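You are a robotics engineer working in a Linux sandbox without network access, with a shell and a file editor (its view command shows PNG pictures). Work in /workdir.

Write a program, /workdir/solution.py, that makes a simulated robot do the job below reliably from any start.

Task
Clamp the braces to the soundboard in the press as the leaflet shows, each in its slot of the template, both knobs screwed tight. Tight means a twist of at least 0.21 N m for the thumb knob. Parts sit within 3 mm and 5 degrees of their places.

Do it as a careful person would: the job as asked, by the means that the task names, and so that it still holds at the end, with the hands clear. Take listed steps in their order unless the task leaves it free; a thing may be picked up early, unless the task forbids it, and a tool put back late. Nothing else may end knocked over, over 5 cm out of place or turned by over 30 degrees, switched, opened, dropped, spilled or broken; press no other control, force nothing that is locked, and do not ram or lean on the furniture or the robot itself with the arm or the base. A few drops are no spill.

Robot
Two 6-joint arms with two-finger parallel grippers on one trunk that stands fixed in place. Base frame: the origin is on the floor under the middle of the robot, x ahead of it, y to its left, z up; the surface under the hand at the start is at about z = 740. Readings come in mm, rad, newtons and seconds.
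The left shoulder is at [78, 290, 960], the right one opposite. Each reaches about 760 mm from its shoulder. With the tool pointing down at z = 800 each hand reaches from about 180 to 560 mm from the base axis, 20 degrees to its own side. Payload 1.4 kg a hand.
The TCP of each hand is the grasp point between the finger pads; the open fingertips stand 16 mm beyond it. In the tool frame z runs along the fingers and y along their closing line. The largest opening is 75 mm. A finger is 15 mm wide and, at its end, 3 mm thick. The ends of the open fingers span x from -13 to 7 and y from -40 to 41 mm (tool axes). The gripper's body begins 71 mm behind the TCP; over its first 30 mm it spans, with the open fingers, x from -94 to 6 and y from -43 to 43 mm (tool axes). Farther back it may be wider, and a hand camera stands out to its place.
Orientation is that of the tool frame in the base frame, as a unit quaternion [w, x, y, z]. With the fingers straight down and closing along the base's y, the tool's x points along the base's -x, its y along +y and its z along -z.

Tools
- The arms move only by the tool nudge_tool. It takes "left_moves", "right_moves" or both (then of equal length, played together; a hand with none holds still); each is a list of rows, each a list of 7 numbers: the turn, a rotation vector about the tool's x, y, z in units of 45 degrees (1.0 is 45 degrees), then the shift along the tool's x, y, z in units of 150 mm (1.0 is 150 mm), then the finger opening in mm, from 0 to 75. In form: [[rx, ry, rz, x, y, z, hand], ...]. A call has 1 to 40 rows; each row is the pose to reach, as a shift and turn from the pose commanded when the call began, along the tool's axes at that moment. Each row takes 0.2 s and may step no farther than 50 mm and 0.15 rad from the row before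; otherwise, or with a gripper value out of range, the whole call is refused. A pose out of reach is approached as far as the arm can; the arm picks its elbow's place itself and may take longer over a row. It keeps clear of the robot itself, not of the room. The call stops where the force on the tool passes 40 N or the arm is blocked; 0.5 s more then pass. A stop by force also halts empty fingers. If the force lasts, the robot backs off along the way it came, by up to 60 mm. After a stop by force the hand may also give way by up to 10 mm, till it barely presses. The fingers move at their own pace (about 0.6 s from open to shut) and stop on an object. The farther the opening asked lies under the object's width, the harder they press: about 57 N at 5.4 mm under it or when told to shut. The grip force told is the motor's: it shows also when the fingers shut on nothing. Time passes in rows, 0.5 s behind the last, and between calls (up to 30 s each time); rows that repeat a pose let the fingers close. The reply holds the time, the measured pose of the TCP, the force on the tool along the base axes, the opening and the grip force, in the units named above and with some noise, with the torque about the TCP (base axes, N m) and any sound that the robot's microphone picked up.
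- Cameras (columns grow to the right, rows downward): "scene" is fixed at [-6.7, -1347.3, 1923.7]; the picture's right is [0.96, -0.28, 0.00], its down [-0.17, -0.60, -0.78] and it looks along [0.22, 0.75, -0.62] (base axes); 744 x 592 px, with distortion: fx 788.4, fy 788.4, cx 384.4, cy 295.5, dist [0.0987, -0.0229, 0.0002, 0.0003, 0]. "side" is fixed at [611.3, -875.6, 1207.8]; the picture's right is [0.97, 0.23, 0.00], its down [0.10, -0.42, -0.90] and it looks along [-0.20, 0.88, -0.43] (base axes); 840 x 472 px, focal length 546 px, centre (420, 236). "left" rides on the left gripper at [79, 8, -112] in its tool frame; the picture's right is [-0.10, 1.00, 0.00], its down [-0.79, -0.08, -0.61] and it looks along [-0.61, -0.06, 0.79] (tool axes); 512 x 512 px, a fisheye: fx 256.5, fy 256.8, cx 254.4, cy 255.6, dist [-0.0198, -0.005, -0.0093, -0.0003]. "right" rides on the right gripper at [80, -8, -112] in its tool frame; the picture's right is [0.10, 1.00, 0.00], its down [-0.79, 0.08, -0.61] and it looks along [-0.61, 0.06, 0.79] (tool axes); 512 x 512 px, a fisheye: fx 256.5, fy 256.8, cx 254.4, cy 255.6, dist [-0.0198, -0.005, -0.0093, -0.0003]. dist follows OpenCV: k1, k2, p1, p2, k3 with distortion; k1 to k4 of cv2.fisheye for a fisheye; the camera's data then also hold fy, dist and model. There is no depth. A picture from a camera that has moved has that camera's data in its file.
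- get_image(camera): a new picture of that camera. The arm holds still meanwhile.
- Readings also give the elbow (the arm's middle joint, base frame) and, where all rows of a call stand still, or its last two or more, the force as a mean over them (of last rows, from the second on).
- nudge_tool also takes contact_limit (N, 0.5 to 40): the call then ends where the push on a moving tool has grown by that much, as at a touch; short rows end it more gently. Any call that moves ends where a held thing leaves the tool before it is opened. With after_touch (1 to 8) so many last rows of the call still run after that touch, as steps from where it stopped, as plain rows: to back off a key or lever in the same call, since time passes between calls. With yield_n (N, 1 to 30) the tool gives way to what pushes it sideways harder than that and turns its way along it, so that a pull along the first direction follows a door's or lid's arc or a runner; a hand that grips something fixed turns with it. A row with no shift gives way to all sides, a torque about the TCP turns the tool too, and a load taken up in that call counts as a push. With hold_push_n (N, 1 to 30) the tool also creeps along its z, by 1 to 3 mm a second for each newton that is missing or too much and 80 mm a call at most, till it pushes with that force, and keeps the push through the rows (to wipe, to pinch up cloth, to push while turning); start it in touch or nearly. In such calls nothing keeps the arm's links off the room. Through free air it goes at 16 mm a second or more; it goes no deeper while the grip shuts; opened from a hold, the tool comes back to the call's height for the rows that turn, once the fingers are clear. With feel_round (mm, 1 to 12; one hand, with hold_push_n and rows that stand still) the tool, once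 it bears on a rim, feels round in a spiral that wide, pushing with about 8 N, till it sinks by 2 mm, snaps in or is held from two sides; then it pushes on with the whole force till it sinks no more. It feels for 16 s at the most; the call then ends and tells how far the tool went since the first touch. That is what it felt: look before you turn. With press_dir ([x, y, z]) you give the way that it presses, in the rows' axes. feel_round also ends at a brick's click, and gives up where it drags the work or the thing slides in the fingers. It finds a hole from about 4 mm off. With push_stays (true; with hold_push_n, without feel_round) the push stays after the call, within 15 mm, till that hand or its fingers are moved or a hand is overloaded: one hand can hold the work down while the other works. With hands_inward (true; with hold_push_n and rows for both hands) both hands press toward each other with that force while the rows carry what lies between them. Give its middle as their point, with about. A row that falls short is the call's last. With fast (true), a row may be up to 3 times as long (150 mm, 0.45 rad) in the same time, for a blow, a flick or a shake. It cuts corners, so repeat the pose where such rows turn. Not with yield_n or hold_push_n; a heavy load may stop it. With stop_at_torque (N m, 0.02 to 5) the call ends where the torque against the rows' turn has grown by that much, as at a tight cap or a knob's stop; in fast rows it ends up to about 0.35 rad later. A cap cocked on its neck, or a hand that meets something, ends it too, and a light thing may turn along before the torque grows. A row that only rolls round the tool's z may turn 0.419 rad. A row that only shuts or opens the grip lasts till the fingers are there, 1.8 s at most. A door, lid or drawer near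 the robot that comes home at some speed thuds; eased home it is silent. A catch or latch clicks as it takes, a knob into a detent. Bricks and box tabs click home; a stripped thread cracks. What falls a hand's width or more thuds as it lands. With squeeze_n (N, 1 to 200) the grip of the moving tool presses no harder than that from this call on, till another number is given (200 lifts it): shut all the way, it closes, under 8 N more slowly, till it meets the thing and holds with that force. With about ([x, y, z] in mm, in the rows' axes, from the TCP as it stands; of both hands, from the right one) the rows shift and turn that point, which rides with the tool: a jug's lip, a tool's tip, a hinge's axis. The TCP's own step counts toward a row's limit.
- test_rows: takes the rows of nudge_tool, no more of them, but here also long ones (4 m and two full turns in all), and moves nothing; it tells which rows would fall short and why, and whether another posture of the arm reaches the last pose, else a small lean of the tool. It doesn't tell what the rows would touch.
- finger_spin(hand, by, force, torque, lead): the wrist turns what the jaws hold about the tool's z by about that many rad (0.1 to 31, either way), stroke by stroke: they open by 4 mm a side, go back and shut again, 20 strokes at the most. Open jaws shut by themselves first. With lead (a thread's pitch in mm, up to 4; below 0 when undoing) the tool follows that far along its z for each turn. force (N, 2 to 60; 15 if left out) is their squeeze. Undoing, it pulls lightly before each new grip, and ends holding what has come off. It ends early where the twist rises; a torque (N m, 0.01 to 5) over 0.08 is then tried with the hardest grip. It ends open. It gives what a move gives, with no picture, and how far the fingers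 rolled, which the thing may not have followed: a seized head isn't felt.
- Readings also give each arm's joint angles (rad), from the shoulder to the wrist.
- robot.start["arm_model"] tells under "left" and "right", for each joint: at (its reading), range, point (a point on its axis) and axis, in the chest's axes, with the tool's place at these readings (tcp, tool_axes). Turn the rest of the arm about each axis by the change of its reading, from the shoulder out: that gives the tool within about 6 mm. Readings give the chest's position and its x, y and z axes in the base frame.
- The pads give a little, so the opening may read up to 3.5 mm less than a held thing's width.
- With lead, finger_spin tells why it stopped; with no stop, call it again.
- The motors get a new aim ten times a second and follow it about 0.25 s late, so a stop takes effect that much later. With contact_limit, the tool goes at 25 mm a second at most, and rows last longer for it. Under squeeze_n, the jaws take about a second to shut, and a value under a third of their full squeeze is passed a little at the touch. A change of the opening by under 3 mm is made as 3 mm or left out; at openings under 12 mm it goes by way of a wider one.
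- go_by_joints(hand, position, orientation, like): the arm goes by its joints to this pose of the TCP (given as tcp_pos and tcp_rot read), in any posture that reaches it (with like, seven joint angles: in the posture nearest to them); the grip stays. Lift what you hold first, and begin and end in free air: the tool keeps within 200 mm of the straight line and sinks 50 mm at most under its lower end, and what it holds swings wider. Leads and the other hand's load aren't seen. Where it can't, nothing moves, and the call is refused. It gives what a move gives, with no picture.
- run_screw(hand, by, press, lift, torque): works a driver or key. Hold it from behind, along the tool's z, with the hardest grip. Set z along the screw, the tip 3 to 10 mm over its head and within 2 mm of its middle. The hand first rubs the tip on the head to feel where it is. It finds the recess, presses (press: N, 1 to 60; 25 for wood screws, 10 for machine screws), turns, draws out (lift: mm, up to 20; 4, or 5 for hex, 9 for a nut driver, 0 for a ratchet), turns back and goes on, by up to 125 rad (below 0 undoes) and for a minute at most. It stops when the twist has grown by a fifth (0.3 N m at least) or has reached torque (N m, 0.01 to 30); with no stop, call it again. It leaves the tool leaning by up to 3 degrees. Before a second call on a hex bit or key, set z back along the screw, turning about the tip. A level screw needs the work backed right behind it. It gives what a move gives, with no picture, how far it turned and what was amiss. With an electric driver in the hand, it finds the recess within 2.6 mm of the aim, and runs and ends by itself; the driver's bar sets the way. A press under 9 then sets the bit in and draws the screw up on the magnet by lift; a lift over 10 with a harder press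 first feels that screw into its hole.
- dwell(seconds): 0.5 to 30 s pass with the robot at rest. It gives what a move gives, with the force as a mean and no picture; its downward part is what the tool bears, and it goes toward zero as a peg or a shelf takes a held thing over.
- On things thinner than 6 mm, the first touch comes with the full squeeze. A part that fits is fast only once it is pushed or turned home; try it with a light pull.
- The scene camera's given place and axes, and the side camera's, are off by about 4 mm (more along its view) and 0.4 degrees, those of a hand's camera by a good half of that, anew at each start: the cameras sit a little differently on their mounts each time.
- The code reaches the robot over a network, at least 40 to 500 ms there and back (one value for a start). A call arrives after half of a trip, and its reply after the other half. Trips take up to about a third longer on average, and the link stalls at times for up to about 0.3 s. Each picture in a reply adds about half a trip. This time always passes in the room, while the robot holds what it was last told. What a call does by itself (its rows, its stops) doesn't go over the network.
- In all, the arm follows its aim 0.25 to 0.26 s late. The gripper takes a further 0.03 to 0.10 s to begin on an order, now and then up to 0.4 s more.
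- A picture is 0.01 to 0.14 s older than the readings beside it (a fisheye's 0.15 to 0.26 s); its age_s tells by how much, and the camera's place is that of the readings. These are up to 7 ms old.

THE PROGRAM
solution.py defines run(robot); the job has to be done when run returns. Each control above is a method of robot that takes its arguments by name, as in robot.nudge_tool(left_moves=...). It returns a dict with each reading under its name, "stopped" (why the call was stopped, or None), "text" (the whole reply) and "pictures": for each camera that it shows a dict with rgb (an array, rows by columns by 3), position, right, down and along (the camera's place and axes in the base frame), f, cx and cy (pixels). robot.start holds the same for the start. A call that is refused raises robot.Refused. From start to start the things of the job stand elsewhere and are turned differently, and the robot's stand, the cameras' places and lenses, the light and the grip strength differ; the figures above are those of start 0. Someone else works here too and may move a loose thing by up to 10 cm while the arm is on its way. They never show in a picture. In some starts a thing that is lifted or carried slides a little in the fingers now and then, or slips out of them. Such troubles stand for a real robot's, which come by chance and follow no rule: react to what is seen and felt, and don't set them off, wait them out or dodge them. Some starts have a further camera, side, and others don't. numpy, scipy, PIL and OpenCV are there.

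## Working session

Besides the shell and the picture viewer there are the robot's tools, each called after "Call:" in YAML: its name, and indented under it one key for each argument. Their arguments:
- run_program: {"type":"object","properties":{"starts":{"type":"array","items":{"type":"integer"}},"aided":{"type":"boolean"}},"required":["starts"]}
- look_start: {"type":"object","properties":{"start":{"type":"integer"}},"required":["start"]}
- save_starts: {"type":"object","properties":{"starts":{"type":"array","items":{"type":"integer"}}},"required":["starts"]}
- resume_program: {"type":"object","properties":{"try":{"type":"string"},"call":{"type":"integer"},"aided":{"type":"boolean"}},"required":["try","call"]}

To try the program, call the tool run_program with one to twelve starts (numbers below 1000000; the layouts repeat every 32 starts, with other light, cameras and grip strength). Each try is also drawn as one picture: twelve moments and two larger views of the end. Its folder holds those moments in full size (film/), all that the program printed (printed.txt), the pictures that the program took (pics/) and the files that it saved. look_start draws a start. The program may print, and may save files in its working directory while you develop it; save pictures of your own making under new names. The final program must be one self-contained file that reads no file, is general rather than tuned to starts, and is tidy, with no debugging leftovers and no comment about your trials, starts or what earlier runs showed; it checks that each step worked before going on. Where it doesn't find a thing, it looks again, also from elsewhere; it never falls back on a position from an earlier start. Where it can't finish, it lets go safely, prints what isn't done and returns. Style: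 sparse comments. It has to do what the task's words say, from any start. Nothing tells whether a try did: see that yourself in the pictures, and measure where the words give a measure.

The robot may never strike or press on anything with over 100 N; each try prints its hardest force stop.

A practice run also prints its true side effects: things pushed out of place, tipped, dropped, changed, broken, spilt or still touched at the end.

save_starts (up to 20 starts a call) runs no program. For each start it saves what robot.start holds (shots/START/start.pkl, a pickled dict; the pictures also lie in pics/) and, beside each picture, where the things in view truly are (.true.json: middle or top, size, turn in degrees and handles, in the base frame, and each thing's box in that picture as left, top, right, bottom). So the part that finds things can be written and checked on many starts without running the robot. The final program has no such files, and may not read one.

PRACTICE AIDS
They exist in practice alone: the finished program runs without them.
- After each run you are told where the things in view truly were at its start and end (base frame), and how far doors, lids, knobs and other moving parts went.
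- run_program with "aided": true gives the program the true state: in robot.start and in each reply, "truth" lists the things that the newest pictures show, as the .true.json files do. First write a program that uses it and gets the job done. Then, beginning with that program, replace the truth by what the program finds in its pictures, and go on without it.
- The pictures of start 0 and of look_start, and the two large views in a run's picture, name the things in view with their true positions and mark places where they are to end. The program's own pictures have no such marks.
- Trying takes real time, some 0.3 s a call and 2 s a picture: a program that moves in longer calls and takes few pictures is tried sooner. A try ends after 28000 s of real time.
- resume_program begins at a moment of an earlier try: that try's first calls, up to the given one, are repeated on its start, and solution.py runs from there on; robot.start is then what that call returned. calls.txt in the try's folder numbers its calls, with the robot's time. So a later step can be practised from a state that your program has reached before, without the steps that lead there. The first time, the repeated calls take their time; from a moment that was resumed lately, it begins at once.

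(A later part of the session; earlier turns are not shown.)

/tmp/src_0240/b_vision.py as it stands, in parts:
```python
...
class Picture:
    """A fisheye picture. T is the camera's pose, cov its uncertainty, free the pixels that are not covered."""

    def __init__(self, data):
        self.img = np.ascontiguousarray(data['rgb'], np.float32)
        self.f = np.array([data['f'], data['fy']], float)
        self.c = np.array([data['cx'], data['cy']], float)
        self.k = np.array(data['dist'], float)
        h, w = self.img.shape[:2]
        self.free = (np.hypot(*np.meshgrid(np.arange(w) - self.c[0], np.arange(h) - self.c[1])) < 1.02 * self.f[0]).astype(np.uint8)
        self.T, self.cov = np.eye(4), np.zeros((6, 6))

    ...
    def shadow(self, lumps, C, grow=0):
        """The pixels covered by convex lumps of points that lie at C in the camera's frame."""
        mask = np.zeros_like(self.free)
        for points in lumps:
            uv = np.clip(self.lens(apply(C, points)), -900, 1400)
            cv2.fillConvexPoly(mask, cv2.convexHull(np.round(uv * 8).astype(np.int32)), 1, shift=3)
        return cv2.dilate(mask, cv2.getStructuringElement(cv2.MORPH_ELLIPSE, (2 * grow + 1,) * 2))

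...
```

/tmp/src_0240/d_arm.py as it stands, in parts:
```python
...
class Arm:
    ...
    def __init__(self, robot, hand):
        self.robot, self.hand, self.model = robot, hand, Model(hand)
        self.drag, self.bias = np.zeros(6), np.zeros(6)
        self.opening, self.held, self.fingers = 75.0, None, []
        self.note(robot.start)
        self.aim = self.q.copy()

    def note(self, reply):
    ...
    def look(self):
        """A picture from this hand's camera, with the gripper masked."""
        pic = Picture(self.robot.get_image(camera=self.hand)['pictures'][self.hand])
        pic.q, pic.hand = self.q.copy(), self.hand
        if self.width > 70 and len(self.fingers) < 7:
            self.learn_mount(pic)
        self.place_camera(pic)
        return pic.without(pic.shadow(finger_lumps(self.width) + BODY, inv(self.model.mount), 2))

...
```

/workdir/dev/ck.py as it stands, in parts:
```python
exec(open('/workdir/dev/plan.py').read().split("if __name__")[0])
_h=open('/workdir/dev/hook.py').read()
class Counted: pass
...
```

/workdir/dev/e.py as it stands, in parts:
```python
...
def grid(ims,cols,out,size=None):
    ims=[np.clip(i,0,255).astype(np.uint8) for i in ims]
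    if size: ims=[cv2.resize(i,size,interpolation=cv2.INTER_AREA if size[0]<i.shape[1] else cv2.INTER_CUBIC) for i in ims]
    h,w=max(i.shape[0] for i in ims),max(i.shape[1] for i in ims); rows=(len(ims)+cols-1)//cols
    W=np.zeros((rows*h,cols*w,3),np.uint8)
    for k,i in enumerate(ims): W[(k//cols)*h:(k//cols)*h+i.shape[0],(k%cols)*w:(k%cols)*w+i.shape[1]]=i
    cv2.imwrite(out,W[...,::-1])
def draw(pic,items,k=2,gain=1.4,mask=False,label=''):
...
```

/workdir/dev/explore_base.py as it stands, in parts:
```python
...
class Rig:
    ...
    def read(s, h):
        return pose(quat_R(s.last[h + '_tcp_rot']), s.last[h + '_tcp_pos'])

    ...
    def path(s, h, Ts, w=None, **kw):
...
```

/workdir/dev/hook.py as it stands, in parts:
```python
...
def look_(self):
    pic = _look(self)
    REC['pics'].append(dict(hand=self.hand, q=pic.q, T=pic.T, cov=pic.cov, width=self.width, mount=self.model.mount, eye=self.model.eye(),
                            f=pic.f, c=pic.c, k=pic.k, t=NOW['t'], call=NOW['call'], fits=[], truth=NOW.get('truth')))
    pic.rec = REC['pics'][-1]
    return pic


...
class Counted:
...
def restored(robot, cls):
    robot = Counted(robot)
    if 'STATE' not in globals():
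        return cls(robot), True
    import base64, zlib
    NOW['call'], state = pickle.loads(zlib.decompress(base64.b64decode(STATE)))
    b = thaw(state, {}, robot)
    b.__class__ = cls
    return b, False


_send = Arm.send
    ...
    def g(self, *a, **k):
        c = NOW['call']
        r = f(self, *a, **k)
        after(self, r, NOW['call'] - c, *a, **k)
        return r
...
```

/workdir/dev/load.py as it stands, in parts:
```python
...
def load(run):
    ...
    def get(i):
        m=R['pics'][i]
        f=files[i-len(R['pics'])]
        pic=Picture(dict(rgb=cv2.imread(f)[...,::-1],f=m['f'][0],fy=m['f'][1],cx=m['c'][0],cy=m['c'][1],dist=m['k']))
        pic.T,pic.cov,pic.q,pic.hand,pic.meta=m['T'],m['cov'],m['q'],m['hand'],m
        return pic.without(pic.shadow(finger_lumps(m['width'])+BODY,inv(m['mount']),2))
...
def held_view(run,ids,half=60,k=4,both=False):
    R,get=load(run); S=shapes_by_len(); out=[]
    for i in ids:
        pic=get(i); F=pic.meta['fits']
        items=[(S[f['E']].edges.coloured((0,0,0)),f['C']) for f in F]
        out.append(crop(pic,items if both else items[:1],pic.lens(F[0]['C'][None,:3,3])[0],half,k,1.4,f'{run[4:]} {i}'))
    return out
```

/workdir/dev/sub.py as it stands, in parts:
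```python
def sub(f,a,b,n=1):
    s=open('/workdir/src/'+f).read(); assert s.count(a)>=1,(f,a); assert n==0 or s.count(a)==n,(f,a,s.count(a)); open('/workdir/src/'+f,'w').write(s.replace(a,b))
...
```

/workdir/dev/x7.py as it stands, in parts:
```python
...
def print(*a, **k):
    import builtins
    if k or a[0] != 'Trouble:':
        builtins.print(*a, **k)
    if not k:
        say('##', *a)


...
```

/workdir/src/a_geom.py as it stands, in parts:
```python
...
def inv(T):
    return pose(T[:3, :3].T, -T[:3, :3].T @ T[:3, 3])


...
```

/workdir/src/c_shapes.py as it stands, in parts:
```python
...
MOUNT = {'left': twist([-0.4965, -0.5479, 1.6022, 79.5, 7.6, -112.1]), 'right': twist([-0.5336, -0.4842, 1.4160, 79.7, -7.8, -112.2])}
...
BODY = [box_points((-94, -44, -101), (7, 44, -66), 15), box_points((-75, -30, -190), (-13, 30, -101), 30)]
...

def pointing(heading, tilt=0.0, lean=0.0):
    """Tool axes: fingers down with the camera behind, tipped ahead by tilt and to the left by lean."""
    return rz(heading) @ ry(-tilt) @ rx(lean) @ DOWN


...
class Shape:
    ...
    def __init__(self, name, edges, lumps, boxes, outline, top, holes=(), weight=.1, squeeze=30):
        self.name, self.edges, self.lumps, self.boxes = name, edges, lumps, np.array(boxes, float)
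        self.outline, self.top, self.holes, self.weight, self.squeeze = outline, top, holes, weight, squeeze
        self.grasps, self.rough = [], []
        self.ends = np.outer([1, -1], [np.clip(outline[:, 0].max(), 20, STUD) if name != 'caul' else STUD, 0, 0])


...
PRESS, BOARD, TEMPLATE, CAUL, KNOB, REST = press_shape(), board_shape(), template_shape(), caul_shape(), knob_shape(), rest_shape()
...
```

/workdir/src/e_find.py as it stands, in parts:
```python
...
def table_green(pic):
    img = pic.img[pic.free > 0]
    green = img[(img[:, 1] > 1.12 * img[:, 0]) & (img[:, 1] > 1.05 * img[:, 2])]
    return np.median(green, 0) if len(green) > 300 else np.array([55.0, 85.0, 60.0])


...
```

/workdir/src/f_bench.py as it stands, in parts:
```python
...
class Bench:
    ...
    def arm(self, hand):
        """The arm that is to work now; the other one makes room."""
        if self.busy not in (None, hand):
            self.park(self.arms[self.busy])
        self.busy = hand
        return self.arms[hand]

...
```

```bash
cd /workdir && cat dev/e.py | head -40; python3 - <<'E'
exec(open('dev/load.py').read())
R,get=load('037_start101')
ims=[draw(get(i),[],1,1.0,label=str(i)) for i in range(6)]
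for i in range(9): print(i,[(f['E'],f['good'],round(f['share'],2)) for f in R['pics'][i]['fits']])
cv2.imwrite('/tmp/a.png',np.vstack([np.hstack(ims[:3]),np.hstack(ims[3:])])[...,::-1])
E
```

```text
import os,pickle,glob,json,time,copy
_root=os.path.dirname(os.path.dirname(os.path.abspath(__file__)))
for _f in sorted(glob.glob(_root+'/src/*.py')): exec(compile(open(_f).read(),_f,'exec'))
exec(open(_root+'/dev/plot.py').read())
np.set_printoptions(precision=2,suppress=True,linewidth=170)
def grid(ims,cols,out,size=None):
    ims=[np.clip(i,0,255).astype(np.uint8) for i in ims]
    if size: ims=[cv2.resize(i,size,interpolation=cv2.INTER_AREA if size[0]<i.shape[1] else cv2.INTER_CUBIC) for i in ims]
    h,w=max(i.shape[0] for i in ims),max(i.shape[1] for i in ims); rows=(len(ims)+cols-1)//cols
    W=np.zeros((rows*h,cols*w,3),np.uint8)
    for k,i in enumerate(ims): W[(k//cols)*h:(k//cols)*h+i.shape[0],(k%cols)*w:(k%cols)*w+i.shape[1]]=i
    cv2.imwrite(out,W[...,::-1])
def draw(pic,items,k=2,gain=1.4,mask=False,label=''):
    im=pic.img*gain
    if mask: im=im*(.6+.4*pic.free[...,None])+(1-pic.free[...,None])*[0,0,50]
    im=cv2.resize(np.clip(im,0,255).astype(np.uint8),None,fx=k,fy=k,interpolation=cv2.INTER_CUBIC)
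    for E,C in items:
        idx,uv,n,J=locate(pic,E,C)
        if not len(idx): continue
        off,st=find_edges(pic,uv,n,E.w[idx],E.kind[idx]==2,2)
        for p,o,f in zip(uv,off,st>3):
            cv2.circle(im,tuple(int(round(v*4)) for v in (p+.5)*k-.5),3,(0,255,0) if f and abs(o)<.8 else (255,0,255),-1,cv2.LINE_AA,2)
    im=im[::-1,::-1].copy()
    if label: cv2.putText(im,label,(5,18),0,.55,(255,255,0),2)
    return im
0 []
1 []
2 []
3 []
4 []
5 []
6 []
7 []
8 []
```

View /tmp/a.png

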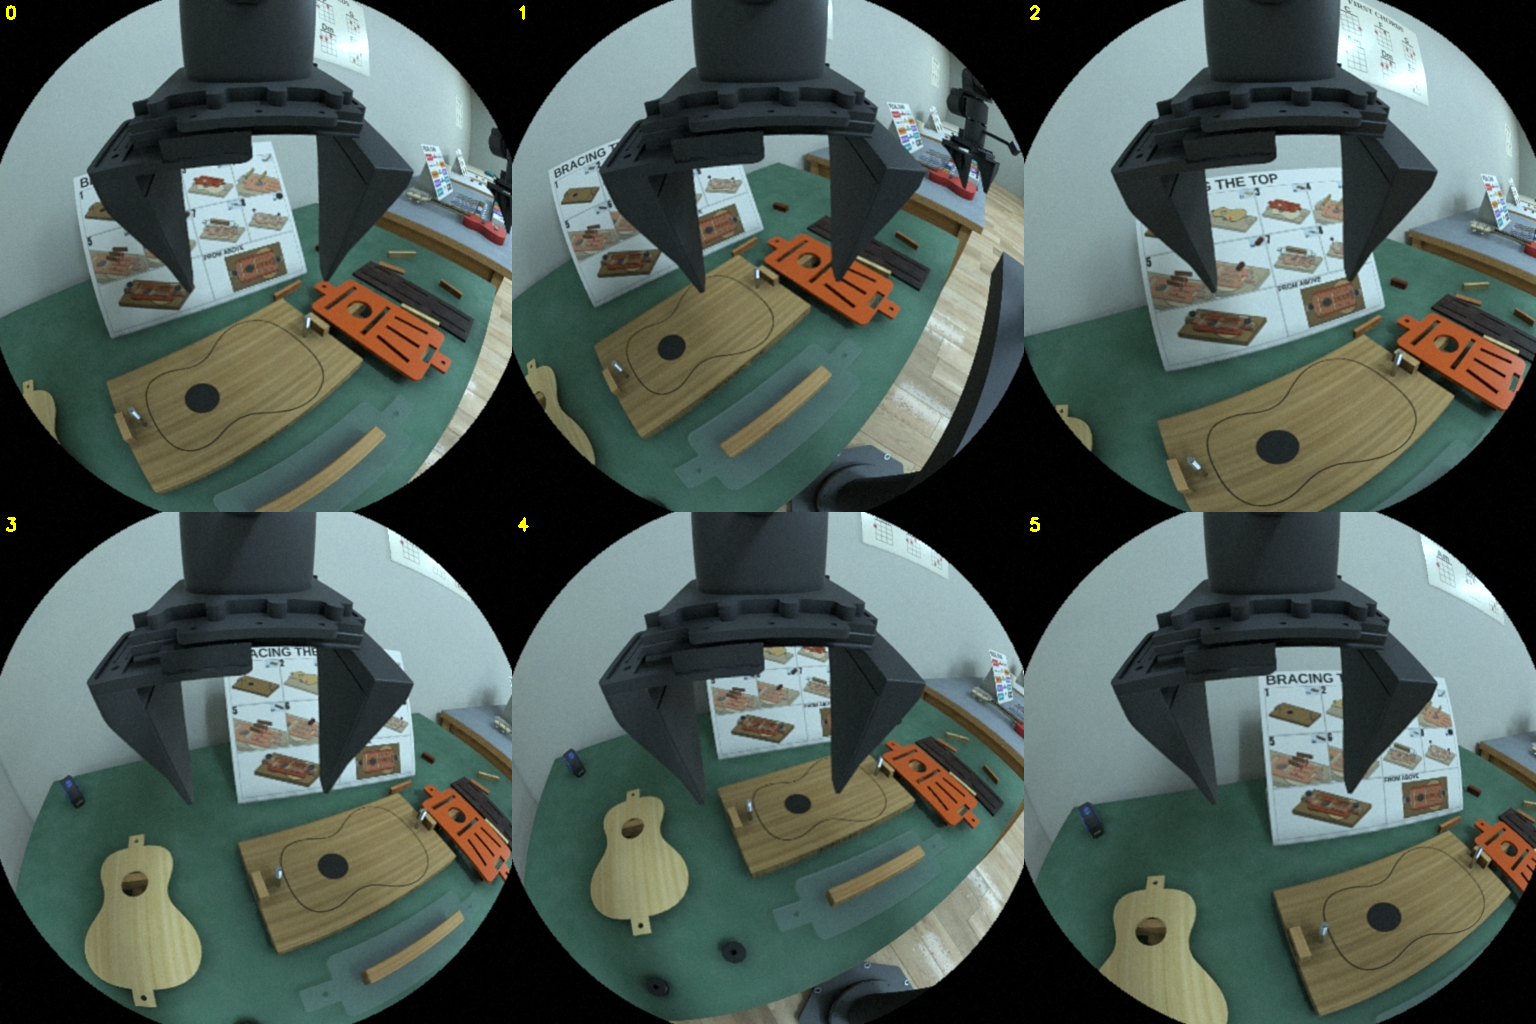

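Call:
save_starts:
  starts: [1001,1002,1003,1004,1005,1006,1007,1008,1009,1010,1011,1012,1013,1014,1015,1016,1017,1018,1019,1020]

```text
shots/1001: start.pkl, pics/000_scene.true.json, pics/000_right.true.json, pics/000_left.true.json, pics/000_side.true.json
shots/1002: start.pkl, pics/000_scene.true.json, pics/000_right.true.json, pics/000_left.true.json, pics/000_side.true.json
shots/1003: start.pkl, pics/000_scene.true.json, pics/000_right.true.json, pics/000_left.true.json, pics/000_side.true.json
shots/1004: start.pkl, pics/000_scene.true.json, pics/000_right.true.json, pics/000_left.true.json, pics/000_side.true.json
shots/1005: start.pkl, pics/000_scene.true.json, pics/000_right.true.json, pics/000_left.true.json, pics/000_side.true.json
shots/1006: start.pkl, pics/000_scene.true.json, pics/000_right.true.json, pics/000_left.true.json, pics/000_side.true.json
shots/1007: start.pkl, pics/000_scene.true.json, pics/000_right.true.json, pics/000_left.true.json, pics/000_side.true.json
shots/1008: start.pkl, pics/000_scene.true.json, pics/000_right.true.json, pics/000_left.true.json, pics/000_side.true.json
shots/1009: start.pkl, pics/000_scene.true.json, pics/000_right.true.json, pics/000_left.true.json, pics/000_side.true.json
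shots/1010: start.pkl, pics/000_scene.true.json, pics/000_right.true.json, pics/000_left.true.json, pics/000_side.true.json
shots/1011: start.pkl, pics/000_scene.true.json, pics/000_right.true.json, pics/000_left.true.json, pics/000_side.true.json
shots/1012: start.pkl, pics/000_scene.true.json, pics/000_right.true.json, pics/000_left.true.json, pics/000_side.true.json
shots/1013: start.pkl, pics/000_scene.true.json, pics/000_right.true.json, pics/000_left.true.json, pics/000_side.true.json
shots/1014: start.pkl, pics/000_scene.true.json, pics/000_right.true.json, pics/000_left.true.json, pics/000_side.true.json
shots/1015: start.pkl, pics/000_scene.true.json, pics/000_right.true.json, pics/000_left.true.json, pics/000_side.true.json
shots/1016: start.pkl, pics/000_scene.true.json, pics/000_right.true.json, pics/000_left.true.json, pics/000_side.true.json
shots/1017: start.pkl, pics/000_scene.true.json, pics/000_right.true.json, pics/000_left.true.json, pics/000_side.true.json
shots/1018: start.pkl, pics/000_scene.true.json, pics/000_right.true.json, pics/000_left.true.json, pics/000_side.true.json
shots/1019: start.pkl, pics/000_scene.true.json, pics/000_right.true.json, pics/000_left.true.json, pics/000_side.true.json
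shots/1020: start.pkl, pics/000_scene.true.json, pics/000_right.true.json, pics/000_left.true.json, pics/000_side.true.json
```

```bash
cd /workdir && ls shots | tr '\n' ' '; ls shots/1001 shots/1001/pics; python3 - <<'E'
exec(open('dev/load.py').read())
for run in sorted(glob.glob('runs/03[17]_start*')):
    R,get=load(os.path.basename(run))
    out=[]
    for hand in ('left','right'):
        ids=[i for i,m in enumerate(R['pics']) if m['hand']==hand][:1]
        if not ids: continue
        pic=get(ids[0]); g=table_green(pic)
        F=[f for f in pic.meta['fits'] if f['E']==len(PRESS.edges.P)]
        s=f'{hand[0]} mat {g.round()} r/g {np.log(g[0]/g[1]):.2f} b/g {np.log(g[2]/g[1]):.2f}'
        body=pic.shadow(BODY[:1],inv(pic.meta['mount']),0); body=cv2.erode(body,np.ones((25,25)))
        b=np.median(pic.img[body>0],0); s+=f' body {b} {np.log(b[0]/b[1]):.2f} {np.log(b[2]/b[1]):.2f}'
        if F:
            f=max(F,key=lambda f:f['good']); m=pic.shadow(PRESS.lumps,f['C'])&pic.free
            c=np.median(pic.img[m>0],0); s+=f' press {np.log(c[0]/c[1])-np.log(g[0]/g[1]):.2f} {np.log(c[2]/c[1])-np.log(g[2]/g[1]):.2f} cue {(c[0]-c[1])/g[1]:.2f}'
        out.append(s)
    print(run[5:],*out,sep='\n   ')
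E
```

```text
0 1 10 1001 1002 1003 1004 1005 1006 1007 1008 1009 1010 1011 1012 1013 1014 1015 1016 1017 1018 1019 1020 11 12 13 14 15 16 17 18 19 2 20 21 22 23 24 25 26 27 28 29 3 30 31 4 5 6 7 8 9 shots/1001:
pics
start.pkl

shots/1001/pics:
000_left.json
000_left.png
000_left.true.json
000_right.json
000_right.png
000_right.true.json
000_scene.json
000_scene.png
000_scene.true.json
000_side.json
000_side.png
000_side.true.json
031_start10
   l mat [45. 60. 49.] r/g -0.29 b/g -0.20 body [27. 27. 25.] 0.00 -0.08 press 0.51 -0.25 cue 0.30
   r mat [59. 77. 62.] r/g -0.27 b/g -0.22 body [41. 40. 39.] 0.02 -0.03 press 0.52 -0.23 cue 0.36
031_start11
   l mat [71. 90. 73.] r/g -0.24 b/g -0.21 body [37. 36. 33.] 0.03 -0.09 press 0.48 -0.28 cue 0.29
   r mat [56. 72. 55.] r/g -0.25 b/g -0.27 body [38. 35. 31.] 0.08 -0.12 press 0.53 -0.24 cue 0.38
031_start12
   l mat [63. 83. 67.] r/g -0.28 b/g -0.21 body [37. 37. 35.] 0.00 -0.06 press 0.50 -0.23 cue 0.36
   r mat [68. 88. 70.] r/g -0.26 b/g -0.23 body [47. 45. 44.] 0.04 -0.02 press 0.52 -0.22 cue 0.38
031_start13
   l mat [63. 80. 60.] r/g -0.24 b/g -0.29 body [33. 30. 25.] 0.10 -0.18 press 0.51 -0.26 cue 0.36
   r mat [66. 82. 61.] r/g -0.22 b/g -0.30 body [57. 52. 46.] 0.09 -0.12 press 0.52 -0.24 cue 0.45
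031_start16
   l mat [52. 71. 55.] r/g -0.31 b/g -0.26 body [27. 27. 25.] 0.00 -0.08 press 0.54 -0.24 cue 0.32
   r mat [49. 66. 50.] r/g -0.30 b/g -0.28 body [30. 29. 27.] 0.03 -0.07 press 0.55 -0.25 cue 0.33
031_start19
   l mat [58. 72. 52.] r/g -0.22 b/g -0.33 body [34. 31. 26.] 0.09 -0.18 press 0.51 -0.24 cue 0.47
   r mat [50. 65. 48.] r/g -0.26 b/g -0.30 body [36. 34. 30.] 0.06 -0.13 press 0.52 -0.26 cue 0.38
031_start2
   l mat [53. 63. 45.] r/g -0.17 b/g -0.34 body [34. 29. 24.] 0.16 -0.19 press 0.52 -0.21 cue 0.56
   r mat [56. 73. 55.] r/g -0.27 b/g -0.28 body [41. 39. 35.] 0.05 -0.11 press 0.54 -0.23 cue 0.41
031_start20
   l mat [63. 83. 67.] r/g -0.28 b/g -0.21 body [35. 35. 33.] 0.00 -0.06 press 0.50 -0.24 cue 0.33
   r mat [59. 78. 61.] r/g -0.28 b/g -0.25 body [42. 41. 39.] 0.02 -0.05 press 0.53 -0.22 cue 0.36
031_start25
   l mat [59. 76. 60.] r/g -0.25 b/g -0.24 body [37. 35. 33.] 0.06 -0.06 press 0.51 -0.23 cue 0.41
   r mat [49. 65. 51.] r/g -0.28 b/g -0.24 body [32. 31. 30.] 0.03 -0.03 press 0.54 -0.24 cue 0.34
031_start4
   l mat [55. 70. 54.] r/g -0.24 b/g -0.26 body [29. 26. 23.] 0.11 -0.12 press 0.53 -0.25 cue 0.37
   r mat [67. 78. 56.] r/g -0.15 b/g -0.33 body [43. 35. 29.] 0.21 -0.19 press 0.51 -0.25 cue 0.53
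031_start5
   l mat [54. 69. 55.] r/g -0.25 b/g -0.23 body [32. 30. 27.] 0.06 -0.11 press 0.51 -0.25 cue 0.38
   r mat [51. 72. 62.] r/g -0.34 b/g -0.15 body [41. 41. 43.] 0.00 0.05 press 0.56 -0.22 cue 0.31
031_start8
   l mat [56. 70. 53.] r/g -0.22 b/g -0.28 body [33. 30. 26.] 0.10 -0.14 press 0.52 -0.24 cue 0.44
   r mat [49. 63. 48.] r/g -0.25 b/g -0.27 body [38. 35. 33.] 0.08 -0.06 press 0.53 -0.24 cue 0.40
037_start100
   l mat [65. 90. 76.] r/g -0.33 b/g -0.17 body [34. 35. 35.] -0.03 0.00 press 0.51 -0.25 cue 0.23
   r mat [66. 89. 72.] r/g -0.30 b/g -0.21 body [45. 44. 43.] 0.02 -0.02 press 0.52 -0.24 cue 0.29
037_start101
   l mat [53. 83. 73.] r/g -0.45 b/g -0.13 body [34. 41. 43.] -0.19 0.05
037_start104
   l mat [51. 67. 55.] r/g -0.27 b/g -0.20 body [30. 29. 28.] 0.03 -0.04 press 0.53 -0.24 cue 0.37
   r mat [54. 72. 58.] r/g -0.29 b/g -0.22 body [35. 34. 34.] 0.03 0.00 press 0.53 -0.24 cue 0.32
037_start107
   l mat [55. 73. 57.] r/g -0.28 b/g -0.25 body [27. 27. 24.] 0.00 -0.12 press 0.52 -0.26 cue 0.29
   r mat [52. 69. 54.] r/g -0.28 b/g -0.25 body [26. 25. 22.] 0.04 -0.13 press 0.52 -0.25 cue 0.30
037_start109
   l mat [57. 72. 54.] r/g -0.23 b/g -0.29 body [30. 27. 24.] 0.11 -0.12 press 0.52 -0.25 cue 0.38
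   r mat [53. 70. 54.] r/g -0.28 b/g -0.26 body [36. 35. 32.] 0.03 -0.09 press 0.54 -0.25 cue 0.36
037_start113
   l mat [77. 97. 80.] r/g -0.23 b/g -0.19 body [40. 38. 34.] 0.05 -0.11 press 0.49 -0.26 cue 0.33
   r mat [65. 85. 69.] r/g -0.27 b/g -0.21 body [47. 45. 42.] 0.04 -0.07 press 0.52 -0.26 cue 0.35
037_start114
   l mat [56. 70. 58.] r/g -0.22 b/g -0.19 body [28. 27. 25.] 0.04 -0.08 press 0.46 -0.27 cue 0.31
   r mat [49. 67. 53.] r/g -0.31 b/g -0.23 body [45. 44. 42.] 0.02 -0.05 press 0.54 -0.24 cue 0.36
037_start116
   l mat [51. 67. 51.] r/g -0.27 b/g -0.27 body [25. 24. 21.] 0.04 -0.13 press 0.53 -0.23 cue 0.34
   r mat [49. 64. 46.] r/g -0.27 b/g -0.33 body [36. 34. 29.] 0.06 -0.16 press 0.54 -0.23 cue 0.44
037_start120
   l mat [54. 67. 49.] r/g -0.22 b/g -0.31 body [37. 33. 29.] 0.11 -0.13 press 0.52 -0.22 cue 0.54
   r mat [60. 80. 62.] r/g -0.29 b/g -0.25 body [44. 43. 40.] 0.02 -0.07 press 0.53 -0.24 cue 0.34
037_start121
   l mat [69. 87. 67.] r/g -0.23 b/g -0.26 body [42. 39. 36.] 0.07 -0.08 press 0.52 -0.21 cue 0.46
   r mat [62. 81. 64.] r/g -0.27 b/g -0.24 body [45. 43. 41.] 0.05 -0.05 press 0.52 -0.24 cue 0.33
037_start97
   l mat [58. 75. 58.] r/g -0.26 b/g -0.26 body [32. 31. 28.] 0.03 -0.10 press 0.51 -0.25 cue 0.35
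   r mat [51. 68. 51.] r/g -0.29 b/g -0.29 body [32. 30. 27.] 0.06 -0.11 press 0.56 -0.24 cue 0.37
037_start98
   l mat [64. 78. 55.] r/g -0.20 b/g -0.35 body [41. 37. 31.] 0.10 -0.18 press 0.51 -0.21 cue 0.46
   r mat [62. 76. 55.] r/g -0.20 b/g -0.32 body [46. 42. 36.] 0.09 -0.15 press 0.51 -0.24 cue 0.47
```

```bash
cd /workdir && python3 - <<'E'
exec(open('dev/load.py').read())
rows=[]
for d in sorted(glob.glob('shots/*')):
    S=pickle.load(open(d+'/start.pkl','rb'))
    for hand in ('left','right'):
        pic=Picture(S['pictures'][hand])
        m=cv2.erode(pic.shadow(BODY[:1],inv(MOUNT[hand])),np.ones((25,25)))&pic.free
        b=np.median(pic.img[m>0],0); b2=pic.img[(m>0)&(pic.img.max(2)<1.6*b.max())].mean(0)
        g0=table_green(pic); raw=pic.img.copy()
        pic.img=pic.img*(b2[1]/b2)
        img=pic.img[pic.free>0]; sel=(img[:,1]>1.2*img[:,0])&(img[:,1]>1.07*img[:,2])&(img[:,1]>25)
        g=np.median(raw[pic.free>0][sel],0)
        L=lambda c:np.log(c[[0,2]]/c[1])
        rows.append(np.r_[L(g),L(g0),L(g)-L(b2),g[1],sel.mean()])
rows=np.array(rows); print(rows.mean(0),rows.std(0),rows.min(0),rows.max(0),sep='\n')
print(np.sort(rows[:,0]))
R,get=load('037_start113')
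for hand in ('left','right'):
    ids=[i for i,m in enumerate(R['pics']) if m['hand']==hand][::8]
    G=np.array([table_green(get(i)) for i in ids]); print(np.log(G[:,0]/G[:,1]),np.log(G[:,2]/G[:,1]),G[:,1],sep='\n')
E
grep -n "green\|wooden\|orange" src/*.py
```

```text
[-0.25 -0.27 -0.24 -0.26 -0.3  -0.19 79.41  0.2 ]
[ 0.04  0.04  0.03  0.04  0.01  0.02 10.47  0.05]
[-0.34 -0.39 -0.34 -0.4  -0.35 -0.21 56.    0.11]
[ -0.11  -0.14  -0.14  -0.14  -0.27  -0.14 107.     0.3 ]
[-0.34 -0.33 -0.32 -0.31 -0.3  -0.3  -0.3  -0.3  -0.3  -0.29 -0.29 -0.29 -0.29 -0.29 -0.29 -0.28 -0.28 -0.28 -0.28 -0.28 -0.28 -0.28 -0.28 -0.28 -0.28 -0.28 -0.27 -0.27
 -0.27 -0.27 -0.27 -0.27 -0.27 -0.27 -0.27 -0.27 -0.27 -0.26 -0.26 -0.26 -0.26 -0.26 -0.26 -0.26 -0.25 -0.25 -0.25 -0.25 -0.25 -0.25 -0.25 -0.25 -0.25 -0.25 -0.25 -0.25
 -0.25 -0.25 -0.25 -0.24 -0.24 -0.24 -0.24 -0.24 -0.24 -0.24 -0.24 -0.24 -0.24 -0.24 -0.24 -0.24 -0.24 -0.23 -0.23 -0.23 -0.23 -0.23 -0.23 -0.22 -0.22 -0.22 -0.22 -0.22
 -0.22 -0.22 -0.22 -0.22 -0.21 -0.2  -0.2  -0.2  -0.2  -0.2  -0.2  -0.2  -0.19 -0.19 -0.18 -0.18 -0.17 -0.15 -0.12 -0.11]
[-0.23 -0.26 -0.27 -0.26 -0.27 -0.27]
[-0.19 -0.24 -0.25 -0.23 -0.24 -0.24]
[97. 65. 68. 82. 81. 81.]
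[-0.27 -0.28 -0.24 -0.29 -0.28 -0.28 -0.27 -0.22 -0.28 -0.28 -0.29 -0.25 -0.25 -0.26 -0.24 -0.25 -0.24 -0.24 -0.17 -0.25 -0.24 -0.24 -0.23 -0.25 -0.23 -0.25 -0.25 -0.25
 -0.26 -0.26 -0.28]
[-0.21 -0.22 -0.19 -0.23 -0.22 -0.22 -0.22 -0.2  -0.22 -0.22 -0.24 -0.18 -0.18 -0.19 -0.17 -0.18 -0.16 -0.17 -0.12 -0.18 -0.18 -0.18 -0.15 -0.17 -0.17 -0.17 -0.17 -0.21
 -0.21 -0.21 -0.23]
[ 85.  97.  80.  87.  87. 102.  85.  77.  87.  90.  80.  95.  91.  88.  94.  90.  93.  95. 106.  92.  93.  98.  92.  96.  92.  90.  92.  80.  84.  83.  87.]
src/e_find.py:5:def table_green(pic):
src/e_find.py:7:    green = img[(img[:, 1] > 1.12 * img[:, 0]) & (img[:, 1] > 1.05 * img[:, 2])]
src/e_find.py:8:    return np.median(green, 0) if len(green) > 300 else np.array([55.0, 85.0, 60.0])
src/e_find.py:15:def orange(img, green):
src/e_find.py:19:def wooden(img, green):
src/e_find.py:20:    return np.minimum(ramp((img[..., 0] - img[..., 1]) / green[1], .12, .12), -orange(img, green))
src/e_find.py:41:    votes = (cue(img, table_green(pic)) * seen).astype(np.float32)
src/e_find.py:82:    img = np.log((cv2.GaussianBlur(pic.img, (0, 0), .9) + 4) / (table_green(pic) + 4)).astype(np.float32)
src/e_find.py:160:    """The level pose of a brace that covers the orange of the template at X; None if none does."""
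src/f_bench.py:130:            pic, fit = self.find(arm, PRESS, TABLE + 24, wooden, ([self.press.X[:2, 3]] if self.press else []) + places)
src/i_job.py:6:CUES = {BOARD: wooden, TEMPLATE: orange, CAUL: wooden}
src/i_job.py:25:        pic, fit = self.find(self.nearer((x, y)), CAUL, TABLE, wooden, [(x - 185, y), (x - 185, y + 80), (x - 185, y - 80)])
```

```bash
cd /workdir && python3 - <<'E'
exec(open('dev/sub.py').read())
sub('src/b_vision.py',"""    def __init__(self, data):
        self.img = np.ascontiguousarray(data['rgb'], np.float32)
""","""    def __init__(self, data, gains=1.0):
        self.img = np.ascontiguousarray(data['rgb'] * gains, np.float32)
""")
sub('src/c_shapes.py','''def pointing(heading''','''def white_balance(pic, hand):
    """Channel gains that take out a hand camera's colour cast, going by the grey of the gripper's body."""
    body = pic.img[cv2.erode(pic.shadow(BODY[:1], inv(MOUNT[hand])), np.ones((25, 25))) & pic.free > 0]
    grey = body[body.max(1) < 1.6 * np.median(body.max(1))].mean(0)
    return np.array([1.05, 1.0, .92]) * grey[1] / grey


def pointing(heading''')
sub('src/d_arm.py',"""        self.note(robot.start)
""","""        self.gains = white_balance(Picture(robot.start['pictures'][hand]), hand)
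        self.note(robot.start)
""")
sub('src/d_arm.py',"['pictures'][self.hand])","['pictures'][self.hand], self.gains)")
sub('dev/hook.py',"f=pic.f, c=pic.c,","gains=self.gains, f=pic.f, c=pic.c,")
sub('dev/hook.py',"    b.__class__ = cls\n","    b.__class__ = cls\n    for arm in b.arms.values():\n        arm.__dict__.setdefault('gains', 1.0)\n")
sub('dev/load.py',"dist=m['k']))","dist=m['k']),m.get('gains',1.0))")
E
grep -n "" runs/037_start109/log.txt | sed -n '/c3[0-9][0-9] /p;/c4[0-9][0-9] /p' | cut -c1-260 | head -70
```

```text
77:[551s c300 p80] took @702,-437 lean 0 fan brace right tilt 45 [ 0.    0.   13.45] span 68.0 width 66.8 calls 10
78:[557s c303 p81]    keys [0.   1.53 3.76 0.   1.31 3.5 ] shares [0.48, 0.44, 0.17, 0.64, 0.91]
79:[559s c305 p82]    keys [-1.04  2.09  0.3  -1.04  1.97  0.2 ] shares [0.78, 0.2, 0.48, 0.17, 0.95]
80:[561s c306 p82]    sound [0.05 0.   0.22]
81:[563s c308 p83]    mend 1 [ 0.14 -0.12 -0.31  0.28  0.    0.  ]
82:[569s c312 p84]    mend 3 [-0.08  0.33  0.47  0.22  0.    0.  ]
83:[569s c313 p85]    keys [ 0.18 -0.82  8.46  0.18 -0.89  8.45] shares [0.52, 0.79, 0.27, 0.32, 0.94]
84:[572s c314 p85]    rub True [-1.5  0.1  4. ]: [-1.5  0.1  4. ]
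85:[599s c321 p85]    rub False [-1.5  0.1  4. ]: [ 4.4 -2.3  3.8] [-1.5 -3.1  4. ] [ 1.6 -6.2  4.1] [2.2 0.2 4. ] [ 5.3 -5.4  4. ] [-2.2  1.2  3.8] [-0.  -1.   3.8]
86:[599s c322 p86]    keys [-0.05 -1.28  4.62 -0.05 -1.41  4.54] shares [0.35, 0.38, 0.24, 0.23, 0.94]
87:[608s c328 p87]    mend 4 [-0.15  0.14  0.06  0.    0.    0.  ]
88:[610s c330 p88]    mend 1 [-0.13  0.17  0.41  0.02  0.    0.  ]
89:[610s c331 p89]    keys [ 1.13 -0.6   9.71  1.13 -0.89  9.44] shares [0.61, 0.16, 0.63, 0.05, 0.95]
90:[613s c332 p89]    rub True [0.1 1.3 1.9]: [0.1 1.3 1.9]
91:[639s c339 p89]    rub False [0.1 1.3 1.9]: [ 4.1 -2.5  2.4] [-1.2 -3.6  2.5] [ 2.2 -8.2  2.5] [ 2.7 -0.2  2.4] [ 3.4 -6.   2.1] [-1.6  1.6  2.7] [ 0.4 -1.7  2.7]
92:[639s c340 p90]    keys [-1.88 -3.5   3.37 -1.88 -3.24  3.22] shares [0.31, 0.43, 0.24, 0.14, 0.96]
93:[644s c343 p91]    keys [ 0.27 -0.13  3.49  0.29  0.24  5.01] shares [0.13, 0.15, 0.13, 0.33, 0.96]
94:[646s c345 p92]    keys [-0.69  1.61 -4.29 -0.66  1.87 -2.33] shares [0.43, 0.17, 0.19, 0.14, 0.93]
95:[648s c346 p92]    sound [-1.25 -0.19 -4.72]
96:[655s c351 p93]    mend 4 [ 0.17  0.35  0.35 -0.15  0.12  0.  ]
97:[655s c352 p94]    keys [ 2.01 -1.32 11.75  2.05 -2.15 13.9 ] shares [0.39, 0.26, 0.23, 0.16, 0.9]
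98:[673s c357 p94]    rub False [ 1.  -0.5  7.6]: [2.  1.  7.1] [ 1.7 -6.4  6.7] [2.3 4.3 5.8] [-0.7  0.7  4.8]
99:[679s c361 p95]    mend 2 [0.13 0.17 0.12 0.   0.   0.  ]
100:[684s c365 p96]    mend 3 [-0.15 -0.07 -0.04  0.    0.    0.  ]
101:[684s c366 p97]    keys [-0.49 -1.14 10.4  -0.49 -1.32 10.95] shares [0.12, 0.62, 0.56, 0.45, 0.95]
102:[687s c367 p97]    rub True [-2.8  0.9  1.1]: [-2.8  0.9  1.1]
103:[714s c374 p97]    rub False [-2.8  0.9  1.1]: [ 3.  -2.9  0.8] [-1.6 -3.2  1.2] [ 2.  -7.9  1.2] [0.9 0.7 1.1] [ 4.6 -5.9  0.7] [-1.6  1.4  1.2] [ 1.1 -2.4  1. ]
104:[714s c375 p98]    keys [ 0.73 -2.71  1.39  0.73 -2.51  1.05] shares [0.19, 0.17, 0.17, 0.27, 0.94]
105:[725s c384 p101] ## Trouble: the fan brace is not at its place
106:[732s c389 p102] press [582.38 -10.94] 89.7 [0.88] [([586, -10, 770], -90, 0)]
107:[741s c397 p106] scan [584. -60.] []
108:[741s c397 p106] again fan brace [  0.     0.     1.56 584.19 -60.17 766.  ] [([591, -54, 781], -89, 0), ([619, -54, 774], 97, 0), ([712, -261, 748], -42, 0)]
109:[744s c399 p107] scan [ 670 -500] []
110:[747s c401 p108] scan [ 500 -500] []
111:[749s c403 p109] scan [ 330 -500] ['tail16@347,-491 0.84']
112:[753s c405 p110] scan [330 -50] []
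113:[756s c407 p111] scan [500 -50] []
114:[758s c409 p112] scan [670 -50] []
115:[766s c412 p113] scan [330 250] ['knob17@536,378 0.61']
116:[768s c414 p114] scan [500 250] ['knob17@534,376 0.70', 'knob17@653,395 0.64']
117:[771s c416 p115] scan [670 250] ['knob17@655,396 0.70']
118:[774s c418 p116] scan [670 500] ['knob17@657,393 0.72']
119:[776s c420 p117] scan [500 500] ['knob17@537,374 0.73']
120:[779s c422 p118] scan [330 500] []
121:[785s c425 p119] scan [ 708. -271.] ['fan 16@709,-271 0.89']
122:[809s c437 p120] ## Trouble: the fingers missed the fan brace
123:[819s c442 p121] press [584.78 -13.99] 89.4 [0.89] [([586, -10, 770], -90, 0)]
124:[822s c444 p122] scan [ 708. -268.] ['fan 7@712,-261 0.77']
125:[822s c444 p122] again fan brace [  -0.     -0.      2.39  708.22 -267.71  740.24] [([591, -54, 781], -89, 0), ([619, -54, 774], 97, 0), ([716, -257, 743], -45, 90)]
126:[824s c446 p123] scan [ 712. -261.] ['fan 7@713,-265 0.82']
127:[843s c456 p124] ## Trouble: the fingers missed the fan brace
128:[853s c461 p125] press [584.63 -14.74] 89.4 [0.89] [([586, -10, 770], -90, 0)]
129:[856s c463 p126] scan [ 712. -265.] ['fan 7@715,-258 0.76']
130:[856s c463 p126] again fan brace [  -0.      0.      2.34  712.14 -264.83  740.91] [([591, -54, 781], -89, 0), ([619, -54, 774], 97, 0), ([719, -255, 743], -49, 90)]
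131:[858s c465 p127] scan [ 715. -258.] ['fan 7@716,-261 0.81']
132:[878s c475 p129] took @712,-266 lean 0 fan brace right tilt 50 [0.   0.   6.62] span 68.0 width 66.8 calls 10
133:[893s c483 p129] put [   0.      0.      1.05  356.   -248.    740.  ]
134:[907s c492 p131] took @353,-243 lean 0 fan brace right tilt 45 [0.   0.   6.45] span 68.0 width 67.0 calls 9
135:[907s c492 p131]    foot 1.0 eye [ -9.41 142.56 113.73] [0.82] 60 [([364, -248, 802], -119, 89)]
136:[917s c498 p131] put [   0.      0.      1.05  356.   -248.    740.  ]Traceback (most recent call last):
  File "<stdin>", line 2, in <module>
  File "<string>", line 2, in sub
FileNotFoundError: [Errno 2] No such file or directory: '/workdir/src/src/b_vision.py'
```

```bash
cd /workdir && cat dev/sub.py; python3 - <<'E'
exec(open('dev/sub.py').read())
sub('b_vision.py',"""    def __init__(self, data):
        self.img = np.ascontiguousarray(data['rgb'], np.float32)
""","""    def __init__(self, data, gains=1.0):
        self.img = np.ascontiguousarray(data['rgb'] * gains, np.float32)
""")
sub('c_shapes.py','''def pointing(heading''','''def white_balance(pic, hand):
    """Channel gains that take out a hand camera's colour cast, going by the grey of the gripper's body."""
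    body = pic.img[cv2.erode(pic.shadow(BODY[:1], inv(MOUNT[hand])), np.ones((25, 25))) & pic.free > 0]
    grey = body[body.max(1) < 1.6 * np.median(body.max(1))].mean(0)
    return np.array([1.05, 1.0, .92]) * grey[1] / grey


def pointing(heading''')
sub('d_arm.py',"""        self.note(robot.start)
""","""        self.gains = white_balance(Picture(robot.start['pictures'][hand]), hand)
        self.note(robot.start)
""")
sub('d_arm.py',"['pictures'][self.hand])","['pictures'][self.hand], self.gains)")
sub('../dev/hook.py',"f=pic.f, c=pic.c,","gains=self.gains, f=pic.f, c=pic.c,")
sub('../dev/hook.py',"    b.__class__ = cls\n","    b.__class__ = cls\n    for arm in b.arms.values():\n        arm.__dict__.setdefault('gains', 1.0)\n")
sub('../dev/load.py',"dist=m['k']))","dist=m['k']),m.get('gains',1.0))")
E
sed -n '60,76p;136,150p' runs/037_start109/log.txt | cut -c1-220
python3 - <<'E'
exec(open('dev/load.py').read())
ims=held_view('037_start109',[80,81,84,86,90,94,98],60,3)
R,get=load('037_start109')
ims+=[cv2.resize(draw(get(i),[],2,1.4,label=str(i))[300:900,200:800],(360,360)) for i in (79,99,103,105,106)]
grid(ims,4,'/tmp/a.png')
E
```

```text
def sub(f,a,b,n=1):
    s=open('/workdir/src/'+f).read(); assert s.count(a)>=1,(f,a); assert n==0 or s.count(a)==n,(f,a,s.count(a)); open('/workdir/src/'+f,'w').write(s.replace(a,b))
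def swap(f,name,new):
    import re
    s=open('/workdir/src/'+f).read()
    m=re.search(r'^( *)(def|class) '+name+r'\b.*\n(?:(?:\1 +.*)?\n)*',s,re.M); assert m,name
    old=m.group(0); tail=old[len(old.rstrip('\n')):]
    open('/workdir/src/'+f,'w').write(s[:m.start()]+(new.strip('\n')+tail if new.strip() else '')+s[m.end():])
[469s c254 p66]    rub True [0.8 0.3 3. ]: [ 0.6 -1.   1.2] [-1.4  0.9  1. ] [-1.8  0.6 -0.1]
[469s c255 p67]    keys [-1.47 -0.39  0.6  -1.47 -0.52  0.09] shares [0.6, 0.54, 0.53, 0.14, 0.97]
[477s c260 p68] proud cross brace 0.3 [0.89, 0.94] [([586, 1, 774], -180, 0), ([585, 79, 774], 0, 0)]
[477s c260 p68] done cross brace 2 real 400
[480s c262 p69] scan [ 511. -427.] ['fan 16@511,-427 0.90']
[500s c271 p71] took @509,-420 lean 0 fan brace right tilt 40 [ 0.    0.   13.25] span 68.0 width 67.0 calls 9
[507s c274 p72]    keys [-0.38 -0.25  3.6  -0.38 -0.38  3.22] shares [0.62, 0.31, 0.53, 0.2, 0.91]
[509s c276 p73]    keys [ 0.2  -0.7   0.61  0.2  -0.76  0.19] shares [0.48, 0.36, 0.4, 0.16, 0.94]
[512s c277 p73]    sound [0.03 0.01 0.21]
[514s c279 p74]    mend 1 [-0.11  0.41  0.27  0.    0.    0.  ]
[514s c280 p75]    keys [ 0.08  1.03 11.73  0.08  1.02 11.14] shares [0.48, 0.33, 0.19, 0.45, 0.92]
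[516s c281 p75]    rub True [ 0.6 -1.4  2.4]: [ 0.6 -1.4  2.4]
[520s c282 p75]    rub True [ 0.6 -1.4  2.4]: [-1.4 -0.4  0.4]
[520s c283 p76]    keys [-0.62  0.09  0.63 -0.61  0.74 -0.07] shares [0.42, 0.22, 0.02, 0.08, 0.95]
[528s c288 p77] proud fan brace -0.2 [0.88, 0.98] [([619, -54, 774], 96, 0)]
[528s c288 p77] done fan brace 1 real 443
[531s c290 p78] scan [ 711. -441.] ['fan 16@710,-435 0.88']
[917s c498 p131] put [   0.      0.      1.05  356.   -248.    740.  ]
[934s c506 p133] took @358,-245 lean 0 fan brace right tilt 0 [0.  0.  3.5] span 16.0 width 15.0 calls 8
[949s c514 p133] put [   0.     0.    -0.7  356.  -312.   740. ]
[966s c523 p135] took @356,-320 lean 0 fan brace right tilt 45 [0.   0.   6.45] span 68.0 width 66.8 calls 9
[985s c532 p135] put [  -0.79   -1.37    1.72  358.95 -566.29  747.81]
[990s c534 p136] scan [ 359. -566.] ['fan 16@357,-569 0.92', 'tail16@345,-493 0.90']
[990s c534 p136] stood 16 [([591, -54, 781], -89, 0), ([619, -54, 774], 97, 0), ([367, -563, 748], -59, 0)]
[1004s c541 p138] took @354,-573 lean 0 fan brace right tilt 35 [ 0.    0.   13.01] span 68.0 width 67.0 calls 7
[1012s c544 p139]    keys [-0.28  1.51  4.93 -0.28  1.36  5.08] shares [0.85, 0.26, 0.68, 0.18, 0.89]
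[1014s c546 p140]    keys [-0.99  2.46  0.23 -0.99  2.42  0.57] shares [0.91, 0.92, 0.51, 0.31, 0.94]
[1016s c547 p140]    sound [0.01 0.01 0.27]
[1027s c555 p141]    mend 7 [-0.05  0.58  0.35 -0.17  0.    0.  ]
[1035s c561 p142]    mend 5 [ 0.43 -0.23 -0.32  0.    0.    0.  ]
[1043s c567 p143]    mend 5 [ 0.35  0.29 -0.16 -0.04  0.    0.  ]
[1043s c568 p144]    keys [ 0.95 -1.66 12.16  0.95 -1.29 11.91] shares [0.81, 0.79, 0.26, 0.55, 0.91]Traceback (most recent call last):
  File "<stdin>", line 2, in <module>
  File "<string>", line 38, in held_view
KeyError: 408
```

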